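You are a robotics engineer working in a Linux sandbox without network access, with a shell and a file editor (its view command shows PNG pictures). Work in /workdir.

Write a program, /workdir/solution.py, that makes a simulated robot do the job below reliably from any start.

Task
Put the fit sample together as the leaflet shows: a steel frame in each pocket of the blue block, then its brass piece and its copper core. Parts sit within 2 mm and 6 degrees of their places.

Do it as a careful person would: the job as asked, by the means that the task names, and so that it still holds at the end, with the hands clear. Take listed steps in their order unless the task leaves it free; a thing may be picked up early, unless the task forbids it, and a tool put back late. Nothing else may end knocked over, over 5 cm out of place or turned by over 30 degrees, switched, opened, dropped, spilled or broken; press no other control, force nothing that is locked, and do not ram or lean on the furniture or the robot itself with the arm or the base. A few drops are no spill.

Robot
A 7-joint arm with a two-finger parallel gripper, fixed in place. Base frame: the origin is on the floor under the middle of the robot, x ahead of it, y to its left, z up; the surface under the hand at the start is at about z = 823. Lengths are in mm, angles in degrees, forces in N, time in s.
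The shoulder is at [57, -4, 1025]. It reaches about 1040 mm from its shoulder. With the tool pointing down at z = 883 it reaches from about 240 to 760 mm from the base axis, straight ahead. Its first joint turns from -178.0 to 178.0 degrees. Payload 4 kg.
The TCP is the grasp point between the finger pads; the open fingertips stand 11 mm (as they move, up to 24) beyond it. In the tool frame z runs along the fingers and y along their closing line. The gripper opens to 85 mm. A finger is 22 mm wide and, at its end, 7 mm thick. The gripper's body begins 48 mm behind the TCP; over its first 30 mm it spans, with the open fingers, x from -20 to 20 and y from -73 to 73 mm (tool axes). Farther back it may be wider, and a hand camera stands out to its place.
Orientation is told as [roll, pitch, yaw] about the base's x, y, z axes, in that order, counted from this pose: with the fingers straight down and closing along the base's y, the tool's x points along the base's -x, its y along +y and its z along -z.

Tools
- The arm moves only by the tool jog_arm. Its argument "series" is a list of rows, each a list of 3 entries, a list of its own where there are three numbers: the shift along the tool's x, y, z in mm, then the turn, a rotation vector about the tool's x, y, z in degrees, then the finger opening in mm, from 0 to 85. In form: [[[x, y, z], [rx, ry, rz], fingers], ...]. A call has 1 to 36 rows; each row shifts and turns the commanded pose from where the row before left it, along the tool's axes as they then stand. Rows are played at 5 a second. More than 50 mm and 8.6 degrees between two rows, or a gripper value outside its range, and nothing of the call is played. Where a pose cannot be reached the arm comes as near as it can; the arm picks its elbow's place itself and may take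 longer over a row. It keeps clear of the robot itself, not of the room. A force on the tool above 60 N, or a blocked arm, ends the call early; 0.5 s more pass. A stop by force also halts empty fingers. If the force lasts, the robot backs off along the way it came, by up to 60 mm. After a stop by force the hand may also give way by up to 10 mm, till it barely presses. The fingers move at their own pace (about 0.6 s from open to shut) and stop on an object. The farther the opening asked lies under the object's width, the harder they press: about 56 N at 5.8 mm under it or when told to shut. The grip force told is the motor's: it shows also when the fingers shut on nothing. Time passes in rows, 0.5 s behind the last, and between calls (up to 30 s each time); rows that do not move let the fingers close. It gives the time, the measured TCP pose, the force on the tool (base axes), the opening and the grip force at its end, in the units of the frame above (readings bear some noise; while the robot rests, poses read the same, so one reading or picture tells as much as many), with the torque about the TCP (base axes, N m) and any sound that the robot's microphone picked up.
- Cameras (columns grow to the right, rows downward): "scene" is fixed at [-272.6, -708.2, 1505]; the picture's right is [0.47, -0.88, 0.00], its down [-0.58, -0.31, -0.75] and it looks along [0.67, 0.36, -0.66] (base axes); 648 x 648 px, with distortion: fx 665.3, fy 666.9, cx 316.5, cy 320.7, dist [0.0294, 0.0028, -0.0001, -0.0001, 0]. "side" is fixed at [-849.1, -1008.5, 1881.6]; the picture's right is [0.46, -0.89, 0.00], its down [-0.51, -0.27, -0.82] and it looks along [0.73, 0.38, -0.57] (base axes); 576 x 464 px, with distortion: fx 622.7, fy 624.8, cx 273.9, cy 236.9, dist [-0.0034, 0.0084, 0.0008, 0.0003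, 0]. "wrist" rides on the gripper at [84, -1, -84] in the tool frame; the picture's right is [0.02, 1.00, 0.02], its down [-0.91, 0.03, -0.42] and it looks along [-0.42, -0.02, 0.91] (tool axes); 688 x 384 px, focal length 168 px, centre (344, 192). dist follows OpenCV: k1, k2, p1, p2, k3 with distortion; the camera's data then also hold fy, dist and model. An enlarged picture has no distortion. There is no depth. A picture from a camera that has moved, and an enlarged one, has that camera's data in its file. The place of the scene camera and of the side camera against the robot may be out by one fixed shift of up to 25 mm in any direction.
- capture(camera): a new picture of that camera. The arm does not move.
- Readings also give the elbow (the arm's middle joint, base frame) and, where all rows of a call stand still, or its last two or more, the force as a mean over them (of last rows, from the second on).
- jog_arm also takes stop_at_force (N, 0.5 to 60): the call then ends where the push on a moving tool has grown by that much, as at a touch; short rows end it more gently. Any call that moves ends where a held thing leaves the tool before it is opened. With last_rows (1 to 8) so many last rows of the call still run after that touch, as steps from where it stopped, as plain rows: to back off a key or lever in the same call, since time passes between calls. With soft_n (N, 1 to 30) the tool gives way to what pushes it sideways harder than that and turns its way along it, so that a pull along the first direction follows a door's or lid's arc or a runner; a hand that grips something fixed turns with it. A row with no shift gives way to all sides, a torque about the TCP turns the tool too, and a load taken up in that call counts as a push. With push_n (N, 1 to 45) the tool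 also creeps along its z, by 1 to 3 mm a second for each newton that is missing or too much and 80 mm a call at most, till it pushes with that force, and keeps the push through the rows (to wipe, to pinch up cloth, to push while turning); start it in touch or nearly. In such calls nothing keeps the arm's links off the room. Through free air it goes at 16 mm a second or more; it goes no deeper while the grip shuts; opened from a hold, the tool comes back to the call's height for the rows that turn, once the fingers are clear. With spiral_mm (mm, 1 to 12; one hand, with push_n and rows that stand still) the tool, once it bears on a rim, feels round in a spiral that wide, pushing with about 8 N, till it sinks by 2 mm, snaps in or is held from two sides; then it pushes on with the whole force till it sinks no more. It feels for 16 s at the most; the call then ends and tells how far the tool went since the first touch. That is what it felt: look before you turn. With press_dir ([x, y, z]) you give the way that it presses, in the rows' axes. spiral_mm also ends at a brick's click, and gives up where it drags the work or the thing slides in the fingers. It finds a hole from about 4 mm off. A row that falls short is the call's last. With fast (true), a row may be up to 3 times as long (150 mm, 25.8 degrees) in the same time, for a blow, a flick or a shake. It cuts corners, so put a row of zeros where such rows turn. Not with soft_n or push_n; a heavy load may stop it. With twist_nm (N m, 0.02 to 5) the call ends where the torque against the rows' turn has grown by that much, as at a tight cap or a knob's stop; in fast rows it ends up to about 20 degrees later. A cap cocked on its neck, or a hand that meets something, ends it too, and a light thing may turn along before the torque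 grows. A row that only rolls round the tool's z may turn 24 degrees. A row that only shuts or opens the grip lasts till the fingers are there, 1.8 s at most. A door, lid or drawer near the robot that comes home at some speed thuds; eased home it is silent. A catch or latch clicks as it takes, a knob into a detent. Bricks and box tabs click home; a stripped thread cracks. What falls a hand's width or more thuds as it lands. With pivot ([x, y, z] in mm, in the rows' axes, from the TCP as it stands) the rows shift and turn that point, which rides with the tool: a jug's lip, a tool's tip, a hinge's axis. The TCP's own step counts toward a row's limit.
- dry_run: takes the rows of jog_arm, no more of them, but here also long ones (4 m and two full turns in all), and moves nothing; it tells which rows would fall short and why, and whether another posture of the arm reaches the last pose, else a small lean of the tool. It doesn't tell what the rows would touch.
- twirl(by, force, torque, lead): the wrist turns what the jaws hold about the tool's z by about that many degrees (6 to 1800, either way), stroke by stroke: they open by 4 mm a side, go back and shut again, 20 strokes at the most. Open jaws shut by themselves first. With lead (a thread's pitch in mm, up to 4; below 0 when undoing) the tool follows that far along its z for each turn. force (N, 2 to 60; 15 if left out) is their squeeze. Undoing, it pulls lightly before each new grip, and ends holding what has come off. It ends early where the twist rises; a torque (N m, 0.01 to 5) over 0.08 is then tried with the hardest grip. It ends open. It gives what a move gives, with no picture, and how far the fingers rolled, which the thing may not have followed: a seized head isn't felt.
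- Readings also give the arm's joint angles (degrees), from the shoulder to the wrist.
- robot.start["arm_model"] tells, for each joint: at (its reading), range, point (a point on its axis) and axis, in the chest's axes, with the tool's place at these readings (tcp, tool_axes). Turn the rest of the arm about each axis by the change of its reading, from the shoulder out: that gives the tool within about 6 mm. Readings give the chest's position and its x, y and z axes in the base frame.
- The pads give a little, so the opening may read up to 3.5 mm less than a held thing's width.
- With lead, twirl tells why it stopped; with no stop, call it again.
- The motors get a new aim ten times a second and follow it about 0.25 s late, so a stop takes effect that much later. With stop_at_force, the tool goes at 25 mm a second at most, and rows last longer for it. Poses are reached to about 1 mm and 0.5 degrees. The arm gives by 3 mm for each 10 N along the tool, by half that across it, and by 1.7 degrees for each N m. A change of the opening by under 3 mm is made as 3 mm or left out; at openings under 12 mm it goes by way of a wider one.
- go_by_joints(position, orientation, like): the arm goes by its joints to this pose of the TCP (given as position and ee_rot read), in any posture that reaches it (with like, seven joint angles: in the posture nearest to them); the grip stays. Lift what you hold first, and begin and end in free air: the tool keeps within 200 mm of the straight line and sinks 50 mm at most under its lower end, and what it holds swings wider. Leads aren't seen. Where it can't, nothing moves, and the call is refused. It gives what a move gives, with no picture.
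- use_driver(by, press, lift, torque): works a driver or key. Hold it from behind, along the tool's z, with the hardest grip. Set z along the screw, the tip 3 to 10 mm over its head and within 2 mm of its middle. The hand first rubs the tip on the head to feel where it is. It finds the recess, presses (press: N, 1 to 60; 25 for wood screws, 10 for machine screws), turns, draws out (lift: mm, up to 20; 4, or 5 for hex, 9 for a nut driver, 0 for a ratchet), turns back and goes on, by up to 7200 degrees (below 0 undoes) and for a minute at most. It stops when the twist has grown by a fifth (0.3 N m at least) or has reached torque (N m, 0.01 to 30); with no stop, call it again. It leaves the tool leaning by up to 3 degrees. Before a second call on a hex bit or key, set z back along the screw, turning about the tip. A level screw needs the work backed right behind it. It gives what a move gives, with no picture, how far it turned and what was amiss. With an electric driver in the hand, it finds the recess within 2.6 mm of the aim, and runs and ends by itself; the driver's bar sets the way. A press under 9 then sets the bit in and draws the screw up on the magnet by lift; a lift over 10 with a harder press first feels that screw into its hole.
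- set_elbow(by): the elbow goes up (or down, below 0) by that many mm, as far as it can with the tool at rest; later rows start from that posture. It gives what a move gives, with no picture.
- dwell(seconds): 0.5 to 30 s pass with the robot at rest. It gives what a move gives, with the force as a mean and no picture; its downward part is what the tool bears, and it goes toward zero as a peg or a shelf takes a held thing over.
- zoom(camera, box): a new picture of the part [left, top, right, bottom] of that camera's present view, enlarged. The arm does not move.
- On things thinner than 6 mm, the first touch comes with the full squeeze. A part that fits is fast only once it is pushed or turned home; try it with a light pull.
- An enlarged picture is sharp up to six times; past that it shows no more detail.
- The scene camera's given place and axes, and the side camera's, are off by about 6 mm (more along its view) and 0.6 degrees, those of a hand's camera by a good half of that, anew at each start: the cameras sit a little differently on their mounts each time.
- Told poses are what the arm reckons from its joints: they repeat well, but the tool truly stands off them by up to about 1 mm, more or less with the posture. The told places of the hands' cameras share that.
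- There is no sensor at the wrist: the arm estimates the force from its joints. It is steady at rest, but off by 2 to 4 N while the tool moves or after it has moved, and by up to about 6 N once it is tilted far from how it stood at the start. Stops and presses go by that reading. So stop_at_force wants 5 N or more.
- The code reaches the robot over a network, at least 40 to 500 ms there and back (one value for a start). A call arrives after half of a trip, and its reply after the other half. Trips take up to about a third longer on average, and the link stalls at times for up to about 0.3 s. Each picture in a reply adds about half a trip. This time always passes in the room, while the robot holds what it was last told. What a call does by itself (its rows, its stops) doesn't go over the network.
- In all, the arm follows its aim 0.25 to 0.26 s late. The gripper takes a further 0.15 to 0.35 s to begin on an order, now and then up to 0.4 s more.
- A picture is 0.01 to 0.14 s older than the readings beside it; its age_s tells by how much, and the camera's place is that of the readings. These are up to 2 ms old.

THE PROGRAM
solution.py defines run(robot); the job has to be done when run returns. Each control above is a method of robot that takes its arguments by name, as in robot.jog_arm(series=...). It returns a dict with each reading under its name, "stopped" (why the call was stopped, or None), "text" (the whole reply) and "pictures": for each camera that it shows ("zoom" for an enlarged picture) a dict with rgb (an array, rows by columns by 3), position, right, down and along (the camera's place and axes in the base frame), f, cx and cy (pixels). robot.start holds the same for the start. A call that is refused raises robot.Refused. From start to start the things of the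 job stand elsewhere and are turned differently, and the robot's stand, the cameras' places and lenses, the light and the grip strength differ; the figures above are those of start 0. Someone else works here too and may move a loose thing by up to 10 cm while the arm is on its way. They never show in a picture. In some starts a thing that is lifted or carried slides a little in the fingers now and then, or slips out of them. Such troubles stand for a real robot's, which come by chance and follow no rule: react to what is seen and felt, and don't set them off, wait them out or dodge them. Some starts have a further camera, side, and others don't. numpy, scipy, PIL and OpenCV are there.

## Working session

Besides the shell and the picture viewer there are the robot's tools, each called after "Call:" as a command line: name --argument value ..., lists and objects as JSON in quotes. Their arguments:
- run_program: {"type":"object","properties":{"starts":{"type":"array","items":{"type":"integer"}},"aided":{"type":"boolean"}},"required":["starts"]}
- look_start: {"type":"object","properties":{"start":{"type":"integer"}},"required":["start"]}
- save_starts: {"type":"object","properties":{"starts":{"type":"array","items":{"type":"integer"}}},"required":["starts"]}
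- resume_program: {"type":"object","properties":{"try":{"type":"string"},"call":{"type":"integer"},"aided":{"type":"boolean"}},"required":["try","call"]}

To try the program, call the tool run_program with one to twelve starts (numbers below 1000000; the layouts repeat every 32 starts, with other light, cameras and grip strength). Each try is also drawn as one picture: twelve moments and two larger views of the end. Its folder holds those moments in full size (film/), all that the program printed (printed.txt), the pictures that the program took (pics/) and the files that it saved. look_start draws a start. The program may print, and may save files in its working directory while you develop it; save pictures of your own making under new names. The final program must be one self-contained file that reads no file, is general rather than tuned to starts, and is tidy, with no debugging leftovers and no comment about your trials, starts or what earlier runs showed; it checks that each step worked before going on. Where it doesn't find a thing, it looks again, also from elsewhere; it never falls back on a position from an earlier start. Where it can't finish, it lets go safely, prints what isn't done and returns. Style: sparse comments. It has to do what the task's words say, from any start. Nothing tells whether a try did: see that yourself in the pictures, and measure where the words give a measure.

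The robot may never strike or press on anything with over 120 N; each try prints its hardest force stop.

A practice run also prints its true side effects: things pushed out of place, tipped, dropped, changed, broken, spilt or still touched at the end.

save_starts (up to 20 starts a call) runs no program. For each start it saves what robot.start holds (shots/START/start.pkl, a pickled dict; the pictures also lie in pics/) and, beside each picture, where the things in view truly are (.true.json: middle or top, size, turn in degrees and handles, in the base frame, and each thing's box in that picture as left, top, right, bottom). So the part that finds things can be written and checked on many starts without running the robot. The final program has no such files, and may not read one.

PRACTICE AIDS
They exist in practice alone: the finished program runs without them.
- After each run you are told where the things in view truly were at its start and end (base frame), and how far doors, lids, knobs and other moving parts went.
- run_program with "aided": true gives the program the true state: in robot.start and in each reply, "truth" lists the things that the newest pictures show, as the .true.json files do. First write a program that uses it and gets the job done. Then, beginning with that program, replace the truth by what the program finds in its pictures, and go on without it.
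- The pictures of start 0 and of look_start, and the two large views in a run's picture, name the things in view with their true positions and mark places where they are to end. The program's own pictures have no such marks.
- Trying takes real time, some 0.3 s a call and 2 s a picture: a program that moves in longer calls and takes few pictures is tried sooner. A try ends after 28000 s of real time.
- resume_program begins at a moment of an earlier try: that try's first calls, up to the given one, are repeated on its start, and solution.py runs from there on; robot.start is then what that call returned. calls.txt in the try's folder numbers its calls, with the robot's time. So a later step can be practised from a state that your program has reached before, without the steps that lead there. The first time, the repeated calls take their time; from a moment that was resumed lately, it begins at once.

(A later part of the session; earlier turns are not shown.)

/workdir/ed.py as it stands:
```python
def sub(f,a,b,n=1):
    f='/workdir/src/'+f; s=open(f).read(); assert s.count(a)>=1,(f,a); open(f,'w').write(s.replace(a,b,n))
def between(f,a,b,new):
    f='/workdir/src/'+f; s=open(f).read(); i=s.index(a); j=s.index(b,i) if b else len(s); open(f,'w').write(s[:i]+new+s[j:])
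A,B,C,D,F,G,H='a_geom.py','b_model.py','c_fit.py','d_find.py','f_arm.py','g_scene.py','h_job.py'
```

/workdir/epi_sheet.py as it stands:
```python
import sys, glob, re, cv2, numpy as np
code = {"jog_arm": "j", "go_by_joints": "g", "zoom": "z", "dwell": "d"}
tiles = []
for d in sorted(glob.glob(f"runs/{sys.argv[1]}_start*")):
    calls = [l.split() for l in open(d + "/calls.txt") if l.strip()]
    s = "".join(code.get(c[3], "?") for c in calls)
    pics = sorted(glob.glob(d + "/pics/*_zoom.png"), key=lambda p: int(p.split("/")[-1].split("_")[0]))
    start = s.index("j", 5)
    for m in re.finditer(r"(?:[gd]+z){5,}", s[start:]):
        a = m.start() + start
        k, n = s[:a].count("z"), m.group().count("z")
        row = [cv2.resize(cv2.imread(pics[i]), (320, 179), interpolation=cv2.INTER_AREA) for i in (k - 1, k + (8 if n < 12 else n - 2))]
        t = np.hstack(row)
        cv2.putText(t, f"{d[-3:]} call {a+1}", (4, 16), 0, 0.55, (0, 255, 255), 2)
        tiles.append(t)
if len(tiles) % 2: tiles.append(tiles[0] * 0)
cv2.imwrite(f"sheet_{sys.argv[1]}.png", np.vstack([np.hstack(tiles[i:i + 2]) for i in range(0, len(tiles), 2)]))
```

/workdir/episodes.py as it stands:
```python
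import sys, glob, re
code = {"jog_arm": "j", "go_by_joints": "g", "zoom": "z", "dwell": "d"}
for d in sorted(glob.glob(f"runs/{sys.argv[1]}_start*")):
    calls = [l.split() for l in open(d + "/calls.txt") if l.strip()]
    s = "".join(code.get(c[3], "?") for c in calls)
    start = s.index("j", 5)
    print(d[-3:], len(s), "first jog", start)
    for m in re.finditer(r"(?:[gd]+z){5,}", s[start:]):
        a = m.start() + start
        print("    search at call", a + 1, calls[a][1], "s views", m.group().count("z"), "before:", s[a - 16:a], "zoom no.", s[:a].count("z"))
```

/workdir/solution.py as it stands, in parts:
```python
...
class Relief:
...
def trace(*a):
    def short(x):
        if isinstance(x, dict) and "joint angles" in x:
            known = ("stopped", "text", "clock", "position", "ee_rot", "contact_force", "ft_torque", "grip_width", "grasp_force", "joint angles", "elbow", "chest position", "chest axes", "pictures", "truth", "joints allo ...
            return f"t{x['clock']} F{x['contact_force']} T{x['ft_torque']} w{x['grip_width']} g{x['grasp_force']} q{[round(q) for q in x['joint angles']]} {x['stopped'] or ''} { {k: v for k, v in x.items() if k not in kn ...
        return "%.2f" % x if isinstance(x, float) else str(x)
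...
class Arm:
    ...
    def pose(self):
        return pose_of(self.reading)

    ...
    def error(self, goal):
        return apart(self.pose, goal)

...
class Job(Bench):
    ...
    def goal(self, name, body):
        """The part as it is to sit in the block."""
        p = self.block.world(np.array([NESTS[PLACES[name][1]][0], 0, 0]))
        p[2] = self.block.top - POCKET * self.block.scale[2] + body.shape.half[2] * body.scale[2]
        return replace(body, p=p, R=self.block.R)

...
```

View /workdir/runs/028_start220/film.png

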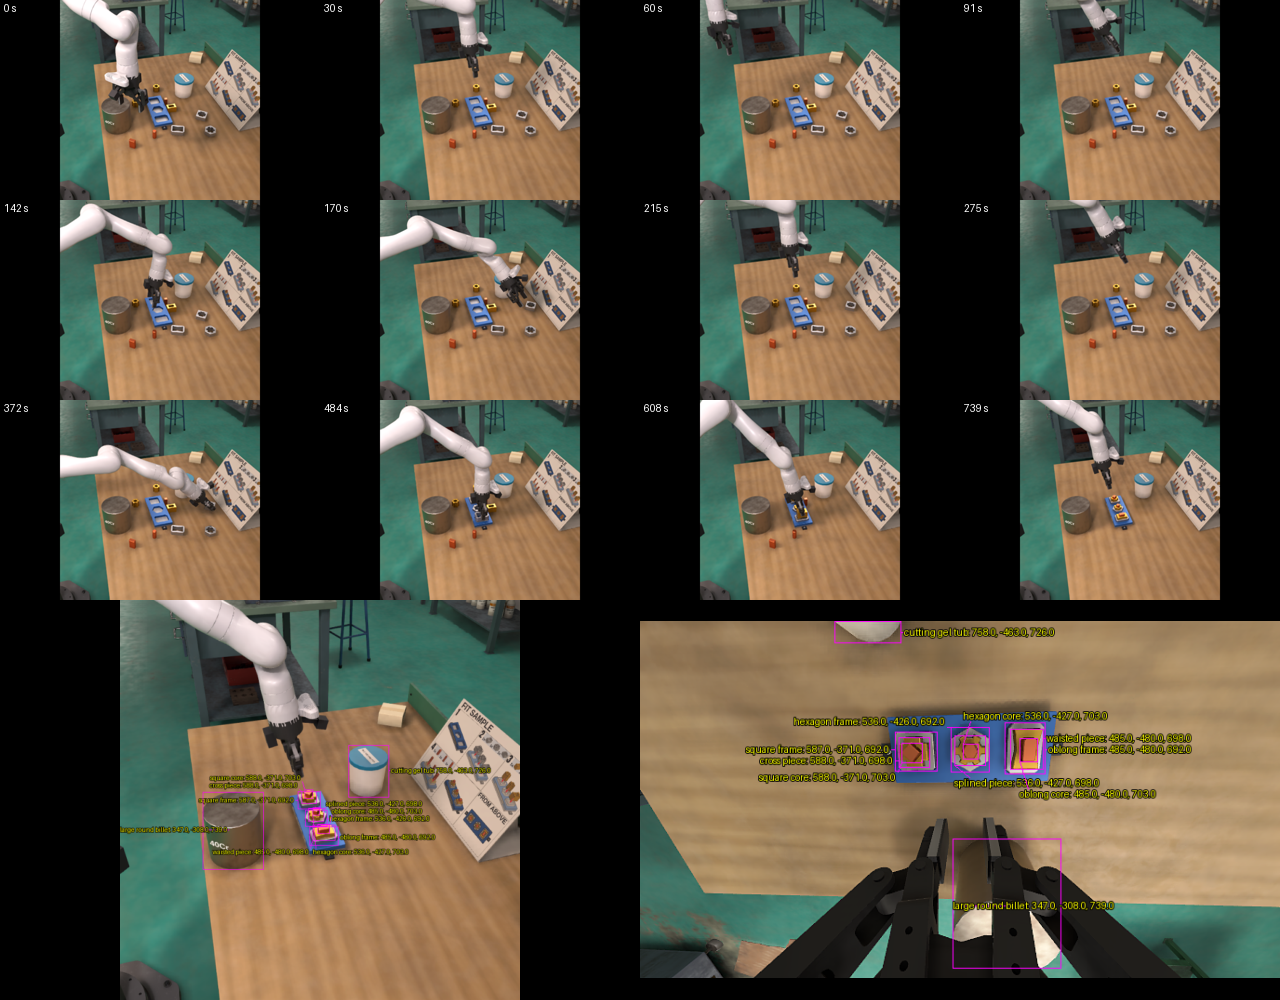

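```bash
cd /workdir && sed -n 108,150p runs/028_start220/trace.txt | cut -c1-420; echo; grep -l "blocked" runs/*/trace.txt; grep -h "blocked" runs/0[012]*/trace.txt | grep -v TROUBLE | cut -c1-260 | head -20
```

```text
move [ 713.58 -647.74  727.6 ] [ 1.92 -1.76  6.5 ] 0.60 t357.4 F[-1.1, -0.6, 0.6] T[-0.05, 0.04, 0.1] w85.2 g0.0 q[-49, 84, -1, 29, -25, 25, 34]  
dwell [ 713.58 -647.74  727.6 ] [0.62 0.04 1.1 ] 0.19 t358.7 F[-1.3, -0.7, -0.4] T[-0.01, -0.04, 0.0] w85.2 g0.0 q[-49, 84, -1, 29, -25, 25, 34]  {'mean force': [-1.25, -0.66, -0.42]}
picture 38
inspect [ 0.37  0.45 -0.08] [0.   0.   0.08] [1.  1.  0.9] -0.08 0.87
grasp 5 81.37 53.70 69.02 85 [ 0. 45.  0.] [-48.24  87.12   0.    27.14 -26.75  24.07  35.48]
by corner_lines
jog 2 {}
move [ 713.94 -647.3   728.7 ] [-0.44  0.6  -0.9 ] 0.14 t362.3 F[-1.6, -1.0, 0.7] T[0.09, 0.16, 0.02] w85.2 g0.0 q[-49, 84, -1, 30, -25, 24, 34]  
jog 2 {}
move [ 713.94 -647.3   728.7 ] [ 0.36 -0.7  -0.2 ] 0.14 t363.5 F[-1.4, -0.2, 0.2] T[0.03, 0.16, -0.13] w85.2 g0.2 q[-49, 84, -1, 29, -25, 25, 34]  
jog 2 {}
move [ 713.94 -647.3   728.7 ] [-1.04 -0.2   0.  ] 0.44 t364.7 F[-1.2, -0.5, -0.1] T[-0.05, 0.08, 0.01] w85.2 g0.1 q[-48, 84, -1, 30, -24, 25, 34]  
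jog 7 {'stop_at_force': 10}
move [ 713.94 -647.3   697.82] [-0.44 -0.4   0.48] 0.44 t366.9 F[-2.6, -0.6, -0.4] T[-0.21, -0.1, 0.08] w85.2 g0.1 q[-48, 87, -1, 27, -24, 24, 34]  
picture 39
inspect [-0.03 -0.06  0.13] [ 0.  0. -0.] [1.  1.  0.9] 0.02 0.86
jog 2 {}
move [ 713.94 -647.3   697.82] [-0.84 -0.5   0.78] 0.50 t369.2 F[-1.2, -0.2, 1.3] T[-0.34, -0.01, 0.15] w68.7 g64.2 q[-48, 87, 0, 27, -24, 24, 34]  {'mean force': [-1.4, -0.5, 0.1]}
width 69.02 68.70
jog 3 {}
move [ 713.94 -647.3   715.36] [ -3.54   3.5  -15.16] 1.43 t370.7 F[-1.3, -2.5, -4.7] T[0.14, -0.14, 0.24] w68.7 g64.1 q[-48, 86, 0, 28, -24, 25, 33]  
dwell [ 713.94 -647.3   715.36] [ -3.34   3.1  -13.76] 1.24 t372.0 F[-1.5, -2.4, -4.8] T[0.15, -0.14, 0.22] w68.7 g64.1 q[-48, 86, 0, 28, -24, 25, 33]  {'mean force': [-1.45, -2.38, -4.8]}
picture 40
held [ 0.02  0.23 -0.48] [-0.14  0.21  0.23] 0.81
move [ 714.15 -647.72  768.27] [-11.35  12.32 -53.07] 3.38 t373.9 F[-1.4, 0.6, -5.2] T[-0.28, -0.09, -0.38] w68.7 g64.5 q[-48, 84, 2, 29, -23, 30, 30]  
dwell [ 714.15 -647.72  768.27] [ -2.55   2.92 -12.37] 0.81 t375.2 F[-2.5, 0.5, -3.7] T[-0.24, -0.14, -0.18] w68.7 g63.8 q[-48, 81, 2, 29, -23, 30, 30]  {'mean force': [-1.75, 0.54, -4.25]}
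TROUBLE Trouble('the arm was stopped on its way')
jog 4 {}
move [ 711.6  -644.8   786.57] [ -4.8    5.5  -25.57] 1.64 t377.4 F[-1.2, -1.2, -1.2] T[0.13, 0.09, -0.01] w68.7 g64.4 q[-48, 80, 2, 30, -22, 32, 29] stopped in row 4: the arm was blocked; the commanded pose is now the measured one {'stops so far': 1, 'stopped in row 4': 'the arm was blocked; the commanded pose is now the measured one'}
dwell [ 711.6  -644.8   786.57] [ -5.4    6.4  -28.77] 1.84 t378.8 F[-0.7, -0.8, -2.2] T[0.1, 0.16, -0.04] w68.7 g64.8 q[-48, 80, 2, 30, -22, 31, 29]  {'mean force': [-0.76, -0.75, -2.1], 'stops so far': 1}
===== square frame
move [ 709.76 -641.91  827.18] [ -7.96   8.61 -47.68] 3.00 t380.3 F[-1.5, -0.1, -5.2] T[-0.13, -0.08, -0.06] w68.7 g64.2 q[-48, 79, 0, 27, -16, 38, 23]  {'stops so far': 1}
dwell [ 709.76 -641.91  827.18] [-0.06 -0.19  0.52] 0.00 t381.7 F[-1.4, -0.7, -2.5] T[0.05, 0.14, 0.09] w68.7 g63.6 q[-48, 76, 0, 27, -16, 38, 23]  {'mean force': [-1.97, -0.54, -4.75], 'stops so far': 1}
move [ 709.76 -641.91  896.55] [ -3.66   4.21 -34.35] 2.17 t383.1 F[-0.6, -0.9, -5.5] T[-0.04, 0.04, -0.19] w68.7 g64.2 q[-48, 74, 1, 22, -15, 46, 21]  {'stops so far': 1}
dwell [ 709.76 -641.91  896.55] [-0.26  0.01  0.25] 0.10 t384.4 F[-1.6, 0.4, -3.6] T[0.05, -0.2, 0.08] w68.7 g64.7 q[-48, 72, 1, 22, -15, 46, 21]  {'mean force': [-1.18, 0.54, -3.59], 'stops so far': 1}
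move [ 591.48 -366.9   896.55] [ 0.32 -0.2   0.65] 0.27 t392.4 F[-3.5, -1.5, -3.2] T[0.32, -0.1, 0.36] w68.7 g63.9 q[-16, 46, 0, 83, 58, 52, -110]  {'stops so far': 1}
move [ 591.48 -366.9   843.22] [0.32 0.1  0.28] 0.27 t393.8 F[-2.2, -1.6, -1.1] T[0.39, -0.21, 0.07] w68.7 g63.9 q[-14, 51, 3, 85, 60, 47, -116]  {'stops so far': 1}
move [ 591.48 -366.9   789.89] [ 0.12  0.2  -0.19] 0.08 t395.2 F[-1.5, -2.7, -4.2] T[0.16, -0.08, 0.13] w68.7 g64.0 q[-15, 57, 2, 85, 66, 45, -124]  {'stops so far': 1}
move [ 587.37 -364.06  736.55] [0.83 0.36 0.15] 0.07 t396.6 F[-2.5, -2.2, -2.1] T[0.29, -0.02, 0.12] w68.7 g64.5 q[-14, 62, 2, 85, 70, 43, -131]  {'stops so far': 1}
picture 41
held [0.04 0.36 0.53] [-0.05  0.78 -0.07] 0.85
line up [-0.15 -0.17  0.16] [ -0.65  -0.33 -12.17] 0.80
jog 1 {}

runs/028_start220/trace.txt
move [ 711.6  -644.8   786.57] [ -4.8    5.5  -25.57] 1.64 t377.4 F[-1.2, -1.2, -1.2] T[0.13, 0.09, -0.01] w68.7 g64.4 q[-48, 80, 2, 30, -22, 32, 29] stopped in row 4: the arm was blocked; the commanded pose is now the measured one {'stops so far': 1, 'stopped
```

```bash
cd /workdir && grep -n -A12 "def arrived" src/f_arm.py
```

```text
121:    def arrived(self, reply, goal):
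122-        """Takes in the reply to a move; false where it was stopped or fell short."""
123-        self.reading, self.stopped = reply, reply["stopped"]
124-        trace("move", goal[0], self.pose[0] - goal[0], self.error(goal)[1], reply)
125-        if self.stopped or max(self.error(goal)) > 1.5:
126-            self.reading = self.robot.dwell(seconds=0.5)
127-            trace("dwell", goal[0], self.pose[0] - goal[0], self.error(goal)[1], self.reading)
128-        shift, angle = self.error(goal)
129-        self.aim = goal if not self.stopped and shift < 1.5 and angle < 0.7 else self.pose
130-        return not self.stopped and shift < 6 and angle < 3
131-
132-    def follow(self, poses, **options):
133-        trace("jog", len(poses), options)
```

```bash
cd /workdir && python - <<'EOF'
from ed import *
between(F,'        if self.stopped or max(self.error(goal)) > 1.5:','        shift, angle = self.error(goal)','''        for lag in (0,) if self.stopped else (1.5, 6, 6):
            if max(self.error(goal)) >= lag:
                self.reading = self.robot.dwell(seconds=0.5)
                trace("dwell", goal[0], self.pose[0] - goal[0], self.error(goal)[1], self.reading)
''')
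sub(F,'"""Takes in the reply to a move; false where it was stopped or fell short."""','"""Takes in the reply to a move and lets the arm catch up; false where it was stopped or fell short."""')
EOF
python build.py final && diff final_v1.py solution.py; grep -nE "trace|mark\(|keep\(|dump|self\.solid|__import__|open\(|truth|pickle|imwrite" solution.py
```

```text
unused []
long []
1495 lines
746c746
<         """Takes in the reply to a move; false where it was stopped or fell short."""
---
>         """Takes in the reply to a move and lets the arm catch up; false where it was stopped or fell short."""
748,749c748,750
<         if self.stopped or max(self.error(goal)) > 1.5:
<             self.reading = self.robot.dwell(seconds=0.5)
---
>         for lag in (0,) if self.stopped else (1.5, 6, 6):
>             if max(self.error(goal)) >= lag:
>                 self.reading = self.robot.dwell(seconds=0.5)
1070,1071c1071,1072
< def closing_lines(name, body):
<     """Directions along which the fingers can close on a part."""
---
> def face_lines(name, body):
>     """Directions along which the fingers can close on two faces of a part."""
1080a1082,1089
> def corner_lines(name, body):
>     """Directions midway between the faces of a part that stands upright."""
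>     level, nest = PLACES[name]
>     step = 60 if body.shape.symmetry == 6 else 90
>     angles = GRIP_FACES[level][nest][0] + np.arange(step / 2, 360, step)
>     return [body.R @ spin(angle)[:, 0] for angle in angles if body.lean < 1]
> 
> 
1116c1125
<     def grasps(self, name, offset, reliefs, hovering):
---
>     def grasps(self, name, lines, offset, reliefs, hovering):
1119c1128
<         for line, tilt in itertools.product(closing_lines(name, body), range(-35, 75, 5)):
---
>         for line, tilt in itertools.product(lines, range(-35, 75, 5)):
1177c1186
<     def choose_grasp(self, name, to_seat, hovering=False):
---
>     def best_grasp(self, name, lines, offsets, to_seat, hovering):
1181,1182c1190,1191
<         for offset in (0, 6, -6, 11, -11, 16, -16):
<             for grasp in self.grasps(name, offset, reliefs, hovering):
---
>         for offset in offsets:
>             for grasp in self.grasps(name, lines, offset, reliefs, hovering):
1194a1204,1210
>                 return grasp
>         return None
> 
>     def choose_grasp(self, name, to_seat, hovering=False):
>         for lines, offsets in (face_lines, (0, 6, -6, 11, -11, 16, -16)), (corner_lines, (0,)):
>             grasp = self.best_grasp(name, lines(name, self.parts[name]), offsets, to_seat, hovering)
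>             if grasp:
```

Call:
run_program --starts '[222,223,224,225,226,227,228,229,230,231,252,284]'

```text
start 222: the program ran to its end; ended at 615 s after 378 calls; force stops 0; side effects: none; picture: runs/030_start222/film.png
truly, at the start (base frame, mm): square frame middle [466.0, -221.0, 670.0], turned -65.0 degrees; cross piece middle [338.0, -610.0, 676.0], turned 81.0 degrees; square core middle [493.0, -515.0, 681.0], turned -105.0 degrees; hexagon frame middle [529.0, -383.0, 670.0], turned -171.0 degrees; splined piece middle [467.0, -481.0, 676.0], turned -99.0 degrees; hexagon core middle [469.0, -308.0, 681.0], turned 54.0 degrees; oblong frame middle [192.0, -337.0, 670.0], turned 29.0 degrees; waisted piece middle [363.0, -531.0, 676.0], turned 123.0 degrees; oblong core middle [226.0, -309.0, 681.0], turned 24.0 degrees; way oil bottle middle [456.0, -39.0, 749.0], turned 76.0 degrees
truly, at the end (base frame, mm): square frame middle [427.0, -372.0, 679.0], turned -46.0 degrees; cross piece middle [427.0, -371.0, 685.0], turned 134.0 degrees; square core middle [428.0, -371.0, 690.0], turned -45.0 degrees; hexagon frame middle [380.0, -419.0, 679.0], turned 105.0 degrees; splined piece middle [380.0, -418.0, 685.0], turned -75.0 degrees; hexagon core middle [380.0, -418.0, 690.0], turned 44.0 degrees; oblong frame middle [334.0, -464.0, 679.0], turned 45.0 degrees; waisted piece middle [334.0, -464.0, 685.0], turned 45.0 degrees; oblong core middle [334.0, -464.0, 690.0], turned 44.0 degrees; way oil bottle middle [456.0, -39.0, 749.0], turned 76.0 degrees; leaflet middle [537.0, -697.0, 780.0], turned -132.0 degrees
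All nine parts are seen in their places.

start 223: the program ran to its end; ended at 467 s after 365 calls; force stops 0; side effects: none; picture: runs/030_start223/film.png
truly, at the start (base frame, mm): square frame middle [477.0, -612.0, 833.0], turned -132.0 degrees; cross piece middle [267.0, -509.0, 840.0], turned -126.0 degrees; square core middle [418.0, -411.0, 846.0], turned -79.0 degrees; hexagon frame middle [709.0, -230.0, 833.0], turned 33.0 degrees; splined piece middle [594.0, -119.0, 840.0], turned 165.0 degrees; hexagon core middle [369.0, -725.0, 846.0], turned 116.0 degrees; oblong frame middle [341.0, -576.0, 833.0], turned 2.0 degrees; waisted piece middle [648.0, -266.0, 840.0], turned 21.0 degrees; oblong core middle [503.0, -286.0, 846.0], turned 5.0 degrees
truly, at the end (base frame, mm): square frame middle [559.0, -365.0, 844.0], turned -126.0 degrees; cross piece middle [559.0, -365.0, 851.0], turned -126.0 degrees; square core middle [559.0, -365.0, 857.0], turned -36.0 degrees; hexagon frame middle [513.0, -429.0, 844.0], turned -6.0 degrees; splined piece middle [513.0, -429.0, 851.0], turned 114.0 degrees; hexagon core middle [514.0, -429.0, 857.0], turned 114.0 degrees; oblong frame middle [468.0, -491.0, 844.0], turned 54.0 degrees; waisted piece middle [468.0, -491.0, 851.0], turned 54.0 degrees; oblong core middle [468.0, -492.0, 857.0], turned 54.0 degrees; leaflet middle [839.0, -511.0, 964.0], turned -116.0 degrees
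All nine parts are seen in their places.

start 224: the program ran to its end; ended at 632 s after 341 calls; force stops 0; side effects: none; picture: runs/030_start224/film.png
truly, at the start (base frame, mm): square frame middle [463.0, -451.0, 838.0], turned 135.0 degrees; cross piece middle [297.0, -672.0, 844.0], turned 43.0 degrees; square core middle [622.0, -147.0, 851.0], turned 44.0 degrees; hexagon frame middle [162.0, -481.0, 838.0], turned 143.0 degrees; splined piece middle [499.0, -286.0, 844.0], turned -52.0 degrees; hexagon core middle [259.0, -575.0, 851.0], turned 160.0 degrees; oblong frame middle [357.0, -303.0, 838.0], turned -136.0 degrees; waisted piece middle [31.0, -520.0, 844.0], turned -153.0 degrees; oblong core middle [453.0, -515.0, 851.0], turned -97.0 degrees
truly, at the end (base frame, mm): square frame middle [428.0, -353.0, 849.0], turned 131.0 degrees; cross piece middle [428.0, -353.0, 855.0], turned 41.0 degrees; square core middle [429.0, -353.0, 862.0], turned 41.0 degrees; hexagon frame middle [371.0, -403.0, 849.0], turned 161.0 degrees; splined piece middle [371.0, -403.0, 855.0], turned -79.0 degrees; hexagon core middle [371.0, -403.0, 862.0], turned 161.0 degrees; oblong frame middle [315.0, -451.0, 849.0], turned -139.0 degrees; waisted piece middle [314.0, -450.0, 855.0], turned -139.0 degrees; oblong core middle [314.0, -451.0, 862.0], turned -139.0 degrees; filter carton middle [448.0, -105.0, 902.0], turned -143.0 degrees; leaflet middle [700.0, -592.0, 966.0], turned -131.0 degrees
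All nine parts are seen in their places.

start 225: the program ran to its end; ended at 505 s after 311 calls; force stops 0; side effects: none; picture: runs/030_start225/film.png
truly, at the start (base frame, mm): square frame middle [297.0, -256.0, 725.0], turned 138.0 degrees; cross piece middle [596.0, -314.0, 730.0], turned 118.0 degrees; square core middle [377.0, -549.0, 736.0], turned 25.0 degrees; hexagon frame middle [523.0, -334.0, 725.0], turned -34.0 degrees; splined piece middle [390.0, -466.0, 730.0], turned 167.0 degrees; hexagon core middle [181.0, -562.0, 736.0], turned 96.0 degrees; oblong frame middle [-8.0, -640.0, 725.0], turned -26.0 degrees; waisted piece middle [163.0, -409.0, 730.0], turned 52.0 degrees; oblong core middle [158.0, -480.0, 736.0], turned 97.0 degrees
truly, at the end (base frame, mm): square frame middle [395.0, -353.0, 734.0], turned 138.0 degrees; cross piece middle [395.0, -353.0, 740.0], turned 138.0 degrees; square core middle [395.0, -353.0, 746.0], turned 48.0 degrees; hexagon frame middle [345.0, -409.0, 734.0], turned -72.0 degrees; splined piece middle [345.0, -409.0, 740.0], turned 168.0 degrees; hexagon core middle [345.0, -409.0, 746.0], turned 108.0 degrees; oblong frame middle [295.0, -462.0, 734.0], turned 48.0 degrees; waisted piece middle [295.0, -463.0, 740.0], turned 48.0 degrees; oblong core middle [295.0, -463.0, 746.0], turned 48.0 degrees; leaflet middle [561.0, -618.0, 823.0], turned -138.0 degrees
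All nine parts are seen in their places.

start 226: the program ran to its end; ended at 521 s after 333 calls; force stops 0; side effects: none; picture: runs/030_start226/film.png
truly, at the start (base frame, mm): square frame middle [556.0, -352.0, 627.0], turned -148.0 degrees; cross piece middle [390.0, -585.0, 632.0], turned -139.0 degrees; square core middle [359.0, -512.0, 637.0], turned 32.0 degrees; hexagon frame middle [514.0, -159.0, 627.0], turned 16.0 degrees; splined piece middle [124.0, -424.0, 632.0], turned -74.0 degrees; hexagon core middle [600.0, -62.0, 637.0], turned -27.0 degrees; oblong frame middle [273.0, -252.0, 627.0], turned 142.0 degrees; waisted piece middle [478.0, -377.0, 632.0], turned -70.0 degrees; oblong core middle [536.0, -260.0, 637.0], turned 168.0 degrees; leaflet middle [648.0, -504.0, 731.0], turned -134.0 degrees; large round billet middle [218.0, -622.0, 683.0], turned 162.0 degrees; way oil bottle middle [388.0, -55.0, 708.0], turned 106.0 degrees
truly, at the end (base frame, mm): square frame middle [430.0, -233.0, 635.0], turned 144.0 degrees; cross piece middle [430.0, -233.0, 640.0], turned 144.0 degrees; square core middle [429.0, -233.0, 645.0], turned 54.0 degrees; hexagon frame middle [390.0, -288.0, 635.0], turned -6.0 degrees; splined piece middle [390.0, -288.0, 640.0], turned -7.0 degrees; hexagon core middle [390.0, -288.0, 645.0], turned -66.0 degrees; oblong frame middle [351.0, -342.0, 635.0], turned 54.0 degrees; waisted piece middle [350.0, -341.0, 640.0], turned -126.0 degrees; oblong core middle [350.0, -342.0, 645.0], turned -126.0 degrees; way oil bottle middle [388.0, -55.0, 708.0], turned 106.0 degrees; filter carton middle [486.0, 96.0, 688.0], turned -81.0 degrees; leaflet middle [648.0, -504.0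, 731.0], turned -134.0 degrees; large round billet middle [218.0, -622.0, 683.0], turned 162.0 degrees
All nine parts are seen in their places.

start 227: the program ran to its end; ended at 509 s after 316 calls; force stops 0; side effects: none; picture: runs/030_start227/film.png
truly, at the start (base frame, mm): square frame middle [295.0, -568.0, 646.0], turned 4.0 degrees; cross piece middle [495.0, -472.0, 651.0], turned 145.0 degrees; square core middle [625.0, -225.0, 657.0], turned -171.0 degrees; hexagon frame middle [566.0, -436.0, 646.0], turned 161.0 degrees; splined piece middle [628.0, -330.0, 651.0], turned 67.0 degrees; hexagon core middle [323.0, -347.0, 657.0], turned -46.0 degrees; oblong frame middle [371.0, -542.0, 646.0], turned -146.0 degrees; waisted piece middle [492.0, -549.0, 651.0], turned -100.0 degrees; oblong core middle [366.0, -333.0, 657.0], turned 105.0 degrees; large round billet middle [201.0, -430.0, 700.0], turned -157.0 degrees
truly, at the end (base frame, mm): square frame middle [481.0, -351.0, 655.0], turned 45.0 degrees; cross piece middle [481.0, -351.0, 660.0], turned 135.0 degrees; square core middle [481.0, -351.0, 665.0], turned -136.0 degrees; hexagon frame middle [432.0, -400.0, 655.0], turned -135.0 degrees; splined piece middle [432.0, -400.0, 660.0], turned 45.0 degrees; hexagon core middle [432.0, -400.0, 665.0], turned -75.0 degrees; oblong frame middle [383.0, -448.0, 655.0], turned -135.0 degrees; waisted piece middle [383.0, -448.0, 660.0], turned 45.0 degrees; oblong core middle [384.0, -448.0, 665.0], turned 44.0 degrees; large round billet middle [201.0, -430.0, 700.0], turned -157.0 degrees; leaflet middle [617.0, -664.0, 744.0], turned -129.0 degrees
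All nine parts are seen in their places.

start 228: the program ran to its end; ended at 511 s after 329 calls; force stops 0; side effects: none; picture: runs/030_start228/film.png
truly, at the start (base frame, mm): square frame middle [152.0, -782.0, 668.0], turned 137.0 degrees; cross piece middle [488.0, -371.0, 673.0], turned -125.0 degrees; square core middle [224.0, -614.0, 679.0], turned 62.0 degrees; hexagon frame middle [539.0, -539.0, 668.0], turned 58.0 degrees; splined piece middle [597.0, -187.0, 673.0], turned 99.0 degrees; hexagon core middle [393.0, -693.0, 679.0], turned -17.0 degrees; oblong frame middle [134.0, -528.0, 668.0], turned 128.0 degrees; waisted piece middle [105.0, -614.0, 673.0], turned 122.0 degrees; oblong core middle [254.0, -504.0, 679.0], turned 57.0 degrees; mixing beaker middle [291.0, -296.0, 717.0], turned -20.0 degrees
truly, at the end (base frame, mm): square frame middle [426.0, -495.0, 677.0], turned 43.0 degrees; cross piece middle [426.0, -495.0, 682.0], turned -137.0 degrees; square core middle [426.0, -496.0, 687.0], turned 43.0 degrees; hexagon frame middle [372.0, -546.0, 677.0], turned 43.0 degrees; splined piece middle [372.0, -546.0, 682.0], turned 43.0 degrees; hexagon core middle [372.0, -546.0, 687.0], turned -18.0 degrees; oblong frame middle [320.0, -596.0, 677.0], turned -136.0 degrees; waisted piece middle [319.0, -595.0, 682.0], turned -136.0 degrees; oblong core middle [319.0, -595.0, 687.0], turned 43.0 degrees; mixing beaker middle [291.0, -296.0, 717.0], turned -20.0 degrees; leaflet middle [566.0, -851.0, 778.0], turned -153.0 degrees
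All nine parts are seen in their places.

start 229: the program ran to its end; ended at 409 s after 314 calls; force stops 0; side effects: none; picture: runs/030_start229/film.png
truly, at the start (base frame, mm): square frame middle [257.0, -419.0, 784.0], turned -144.0 degrees; cross piece middle [452.0, -187.0, 790.0], turned 41.0 degrees; square core middle [482.0, -344.0, 796.0], turned 103.0 degrees; hexagon frame middle [362.0, -490.0, 784.0], turned 19.0 degrees; splined piece middle [216.0, -612.0, 790.0], turned 139.0 degrees; hexagon core middle [396.0, -443.0, 796.0], turned 14.0 degrees; oblong frame middle [574.0, -230.0, 784.0], turned -24.0 degrees; waisted piece middle [477.0, -413.0, 790.0], turned -145.0 degrees; oblong core middle [200.0, -387.0, 796.0], turned -139.0 degrees; skimmings cup middle [27.0, -378.0, 817.0], turned -34.0 degrees
truly, at the end (base frame, mm): square frame middle [450.0, -276.0, 794.0], turned -137.0 degrees; cross piece middle [450.0, -276.0, 800.0], turned 43.0 degrees; square core middle [450.0, -276.0, 807.0], turned 133.0 degrees; hexagon frame middle [396.0, -326.0, 794.0], turned 43.0 degrees; splined piece middle [396.0, -326.0, 800.0], turned 163.0 degrees; hexagon core middle [396.0, -326.0, 807.0], turned 43.0 degrees; oblong frame middle [344.0, -375.0, 794.0], turned -137.0 degrees; waisted piece middle [344.0, -376.0, 800.0], turned -137.0 degrees; oblong core middle [345.0, -376.0, 807.0], turned -137.0 degrees; skimmings cup middle [27.0, -378.0, 817.0], turned -34.0 degrees; cutting gel tub middle [552.0, 34.0, 829.0], turned 99.0 degrees; leaflet middle [686.0, -545.0, 891.0], turned -142.0 degrees
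All nine parts are seen in their places.

start 230: the program ran to its end; ended at 444 s after 315 calls; force stops 0; side effects: none; picture: runs/030_start230/film.png
truly, at the start (base frame, mm): square frame middle [589.0, -307.0, 602.0], turned 4.0 degrees; cross piece middle [115.0, -528.0, 606.0], turned -141.0 degrees; square core middle [496.0, -391.0, 611.0], turned 122.0 degrees; hexagon frame middle [457.0, -204.0, 602.0], turned -73.0 degrees; splined piece middle [652.0, -233.0, 606.0], turned -120.0 degrees; hexagon core middle [398.0, -560.0, 611.0], turned -61.0 degrees; oblong frame middle [232.0, -289.0, 602.0], turned -107.0 degrees; waisted piece middle [443.0, -116.0, 606.0], turned 66.0 degrees; oblong core middle [316.0, -312.0, 611.0], turned 137.0 degrees
truly, at the end (base frame, mm): square frame middle [440.0, -295.0, 610.0], turned -38.0 degrees; cross piece middle [440.0, -295.0, 614.0], turned -129.0 degrees; square core middle [440.0, -295.0, 619.0], turned 140.0 degrees; hexagon frame middle [395.0, -353.0, 610.0], turned -128.0 degrees; splined piece middle [395.0, -353.0, 614.0], turned -128.0 degrees; hexagon core middle [395.0, -353.0, 619.0], turned -67.0 degrees; oblong frame middle [351.0, -408.0, 610.0], turned -128.0 degrees; waisted piece middle [351.0, -408.0, 614.0], turned 52.0 degrees; oblong core middle [351.0, -408.0, 619.0], turned 52.0 degrees; leaflet middle [651.0, -567.0, 707.0], turned -131.0 degrees
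All nine parts are seen in their places.

start 231: the program ran to its end; ended at 486 s after 348 calls; force stops 0; side effects: none; picture: runs/030_start231/film.png
truly, at the start (base frame, mm): square frame middle [402.0, -601.0, 759.0], turned -118.0 degrees; cross piece middle [536.0, -308.0, 765.0], turned 101.0 degrees; square core middle [505.0, -556.0, 771.0], turned 175.0 degrees; hexagon frame middle [342.0, -683.0, 759.0], turned 35.0 degrees; splined piece middle [479.0, -415.0, 765.0], turned -27.0 degrees; hexagon core middle [168.0, -514.0, 771.0], turned -9.0 degrees; oblong frame middle [377.0, -248.0, 759.0], turned -109.0 degrees; waisted piece middle [544.0, -221.0, 765.0], turned -59.0 degrees; oblong core middle [543.0, -161.0, 771.0], turned 30.0 degrees
truly, at the end (base frame, mm): square frame middle [436.0, -339.0, 769.0], turned -124.0 degrees; cross piece middle [436.0, -339.0, 775.0], turned 56.0 degrees; square core middle [436.0, -339.0, 781.0], turned 145.0 degrees; hexagon frame middle [398.0, -396.0, 769.0], turned 56.0 degrees; splined piece middle [398.0, -396.0, 775.0], turned -4.0 degrees; hexagon core middle [398.0, -396.0, 781.0], turned -4.0 degrees; oblong frame middle [361.0, -451.0, 769.0], turned -124.0 degrees; waisted piece middle [361.0, -451.0, 775.0], turned -124.0 degrees; oblong core middle [361.0, -451.0, 781.0], turned 56.0 degrees; leaflet middle [641.0, -638.0, 874.0], turned -130.0 degrees
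All nine parts are seen in their places.

start 252: the program ran to its end; ended at 523 s after 368 calls; force stops 0; side effects: none; picture: runs/030_start252/film.png
truly, at the start (base frame, mm): square frame middle [623.0, -641.0, 683.0], turned 9.0 degrees; cross piece middle [698.0, -314.0, 689.0], turned 121.0 degrees; square core middle [611.0, -430.0, 694.0], turned 173.0 degrees; hexagon frame middle [541.0, -722.0, 683.0], turned 51.0 degrees; splined piece middle [519.0, -292.0, 689.0], turned -116.0 degrees; hexagon core middle [372.0, -508.0, 694.0], turned 54.0 degrees; oblong frame middle [462.0, -585.0, 683.0], turned -155.0 degrees; waisted piece middle [584.0, -480.0, 689.0], turned -134.0 degrees; oblong core middle [270.0, -455.0, 694.0], turned 10.0 degrees; large round billet middle [347.0, -308.0, 739.0], turned -80.0 degrees
truly, at the end (base frame, mm): square frame middle [587.0, -371.0, 692.0], turned 47.0 degrees; cross piece middle [587.0, -371.0, 698.0], turned 47.0 degrees; square core middle [587.0, -371.0, 703.0], turned -133.0 degrees; hexagon frame middle [535.0, -426.0, 692.0], turned 107.0 degrees; splined piece middle [536.0, -426.0, 698.0], turned -133.0 degrees; hexagon core middle [536.0, -427.0, 703.0], turned 49.0 degrees; oblong frame middle [486.0, -480.0, 692.0], turned -133.0 degrees; waisted piece middle [486.0, -479.0, 698.0], turned -133.0 degrees; oblong core middle [485.0, -479.0, 703.0], turned 47.0 degrees; large round billet middle [347.0, -308.0, 739.0], turned -80.0 degrees; cutting gel tub middle [758.0, -463.0, 726.0], turned 56.0 degrees
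All nine parts are seen in their places.

start 284: the program ran to its end; ended at 553 s after 375 calls; force stops 0; side effects: none; picture: runs/030_start284/film.png
truly, at the start (base frame, mm): square frame middle [623.0, -641.0, 683.0], turned 9.0 degrees; cross piece middle [698.0, -314.0, 689.0], turned 121.0 degrees; square core middle [611.0, -430.0, 694.0], turned 173.0 degrees; hexagon frame middle [541.0, -722.0, 683.0], turned 51.0 degrees; splined piece middle [519.0, -292.0, 689.0], turned -116.0 degrees; hexagon core middle [372.0, -508.0, 694.0], turned 54.0 degrees; oblong frame middle [462.0, -585.0, 683.0], turned -155.0 degrees; waisted piece middle [584.0, -480.0, 689.0], turned -134.0 degrees; oblong core middle [270.0, -455.0, 694.0], turned 10.0 degrees; large round billet middle [347.0, -308.0, 739.0], turned -80.0 degrees
truly, at the end (base frame, mm): square frame middle [587.0, -371.0, 692.0], turned 47.0 degrees; cross piece middle [587.0, -371.0, 698.0], turned 137.0 degrees; square core middle [587.0, -371.0, 703.0], turned -133.0 degrees; hexagon frame middle [536.0, -426.0, 692.0], turned 107.0 degrees; splined piece middle [536.0, -426.0, 698.0], turned -134.0 degrees; hexagon core middle [536.0, -426.0, 703.0], turned 46.0 degrees; oblong frame middle [485.0, -480.0, 692.0], turned -133.0 degrees; waisted piece middle [485.0, -480.0, 698.0], turned -133.0 degrees; oblong core middle [485.0, -480.0, 703.0], turned 47.0 degrees; large round billet middle [347.0, -308.0, 739.0], turned -80.0 degrees; cutting gel tub middle [758.0, -463.0, 726.0], turned 56.0 degrees
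All nine parts are seen in their places.
```

```bash
cd /workdir && python episodes.py 030 && python epi_sheet.py 030 && cmp solution.py runs/030_start284/solution.py && echo same file
```

```text
222 378 first jog 77
    search at call 126 224.6 s views 10 before: jzjgzjjzjjzggdjj zoom no. 48
    search at call 250 415.9 s views 10 before: jjjjzjgzjjzjjdjj zoom no. 84
223 365 first jog 79
224 341 first jog 77
    search at call 213 400.5 s views 10 before: zjgzjjjjzjjzgdjj zoom no. 71
225 311 first jog 77
226 333 first jog 79
227 316 first jog 79
228 329 first jog 77
229 314 first jog 77
230 315 first jog 79
231 348 first jog 77
    search at call 289 397.4 s views 10 before: jjzjgzjjzjjzgdjj zoom no. 90
252 365 first jog 77
    search at call 190 289.3 s views 10 before: zgggzjjzjjdzgdjj zoom no. 59
284 372 first jog 77
same file
```

View /workdir/sheet_030.png

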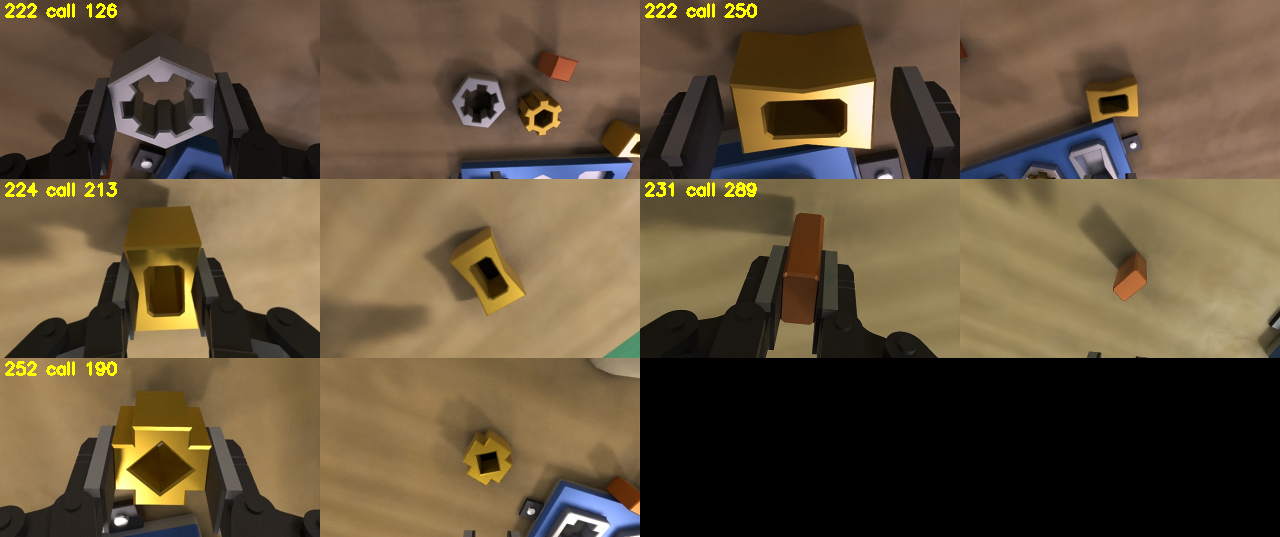

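```bash
cd /workdir && python - <<'EOF'
import glob, re, cv2, numpy as np
code = {"jog_arm": "j", "go_by_joints": "g", "zoom": "z", "dwell": "d"}
tiles=[]
for d in sorted(glob.glob("runs/030_start*")):
    s = "".join(code.get(l.split()[3], "?") for l in open(d + "/calls.txt") if l.strip())
    pics = sorted(glob.glob(d + "/pics/*_zoom.png"), key=lambda p: int(p.split("/")[-1].split("_")[0]))
    ks = sorted({s[:m.start()].count("z") for m in re.finditer("jd", s)})
    print(d[-3:], ks)
    for k in ks:
        t=cv2.resize(cv2.imread(pics[k-1]), (256, 143), interpolation=cv2.INTER_AREA)
        cv2.putText(t, f"{d[-3:]} pic {k}", (4, 16), 0, 0.55, (0, 255, 255), 2); tiles.append(t)
tiles += [tiles[0]*0]*(-len(tiles)%5)
cv2.imwrite("touch_030.png", np.vstack([np.hstack(tiles[i:i+5]) for i in range(0,len(tiles),5)]))
EOF
```

```text
222 [84]
223 [55, 69]
224 [57, 67]
225 [63, 67]
226 [67]
227 [79]
228 [49, 55, 67, 69]
229 [61]
230 [79]
231 [67]
252 [58, 86]
284 [43, 49, 57, 71, 91, 92]
```

View /workdir/touch_030.png

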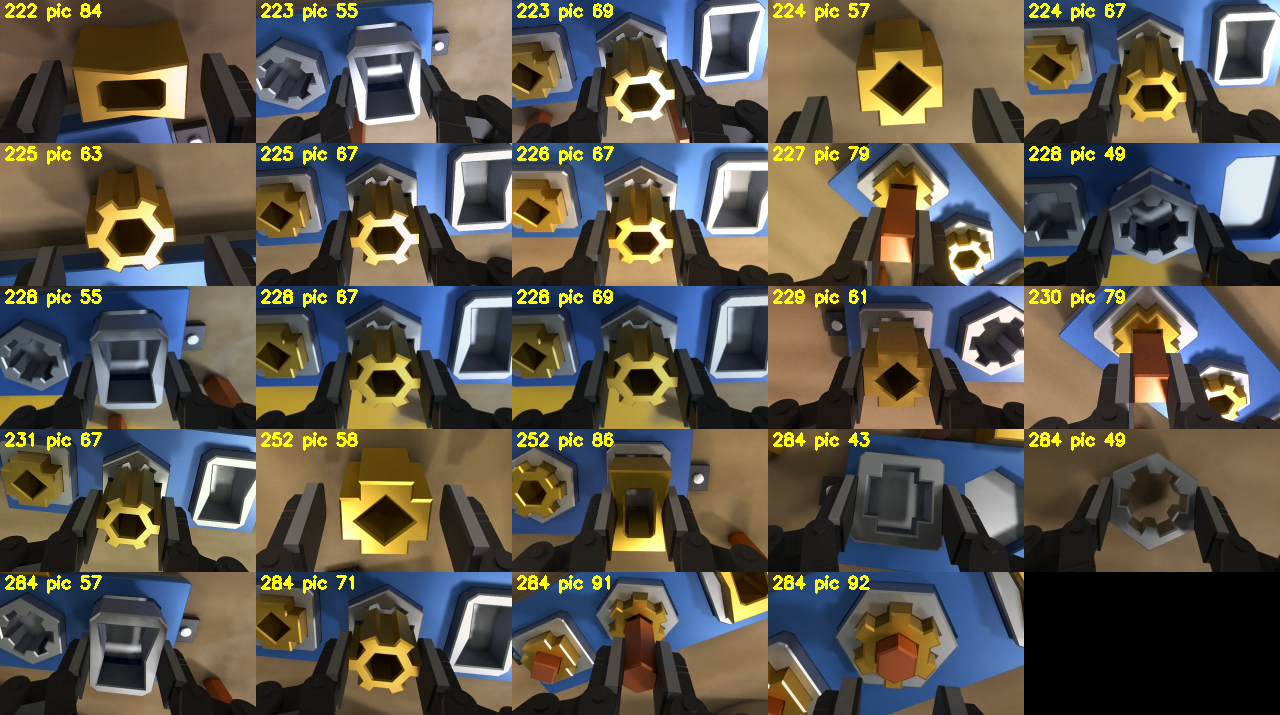

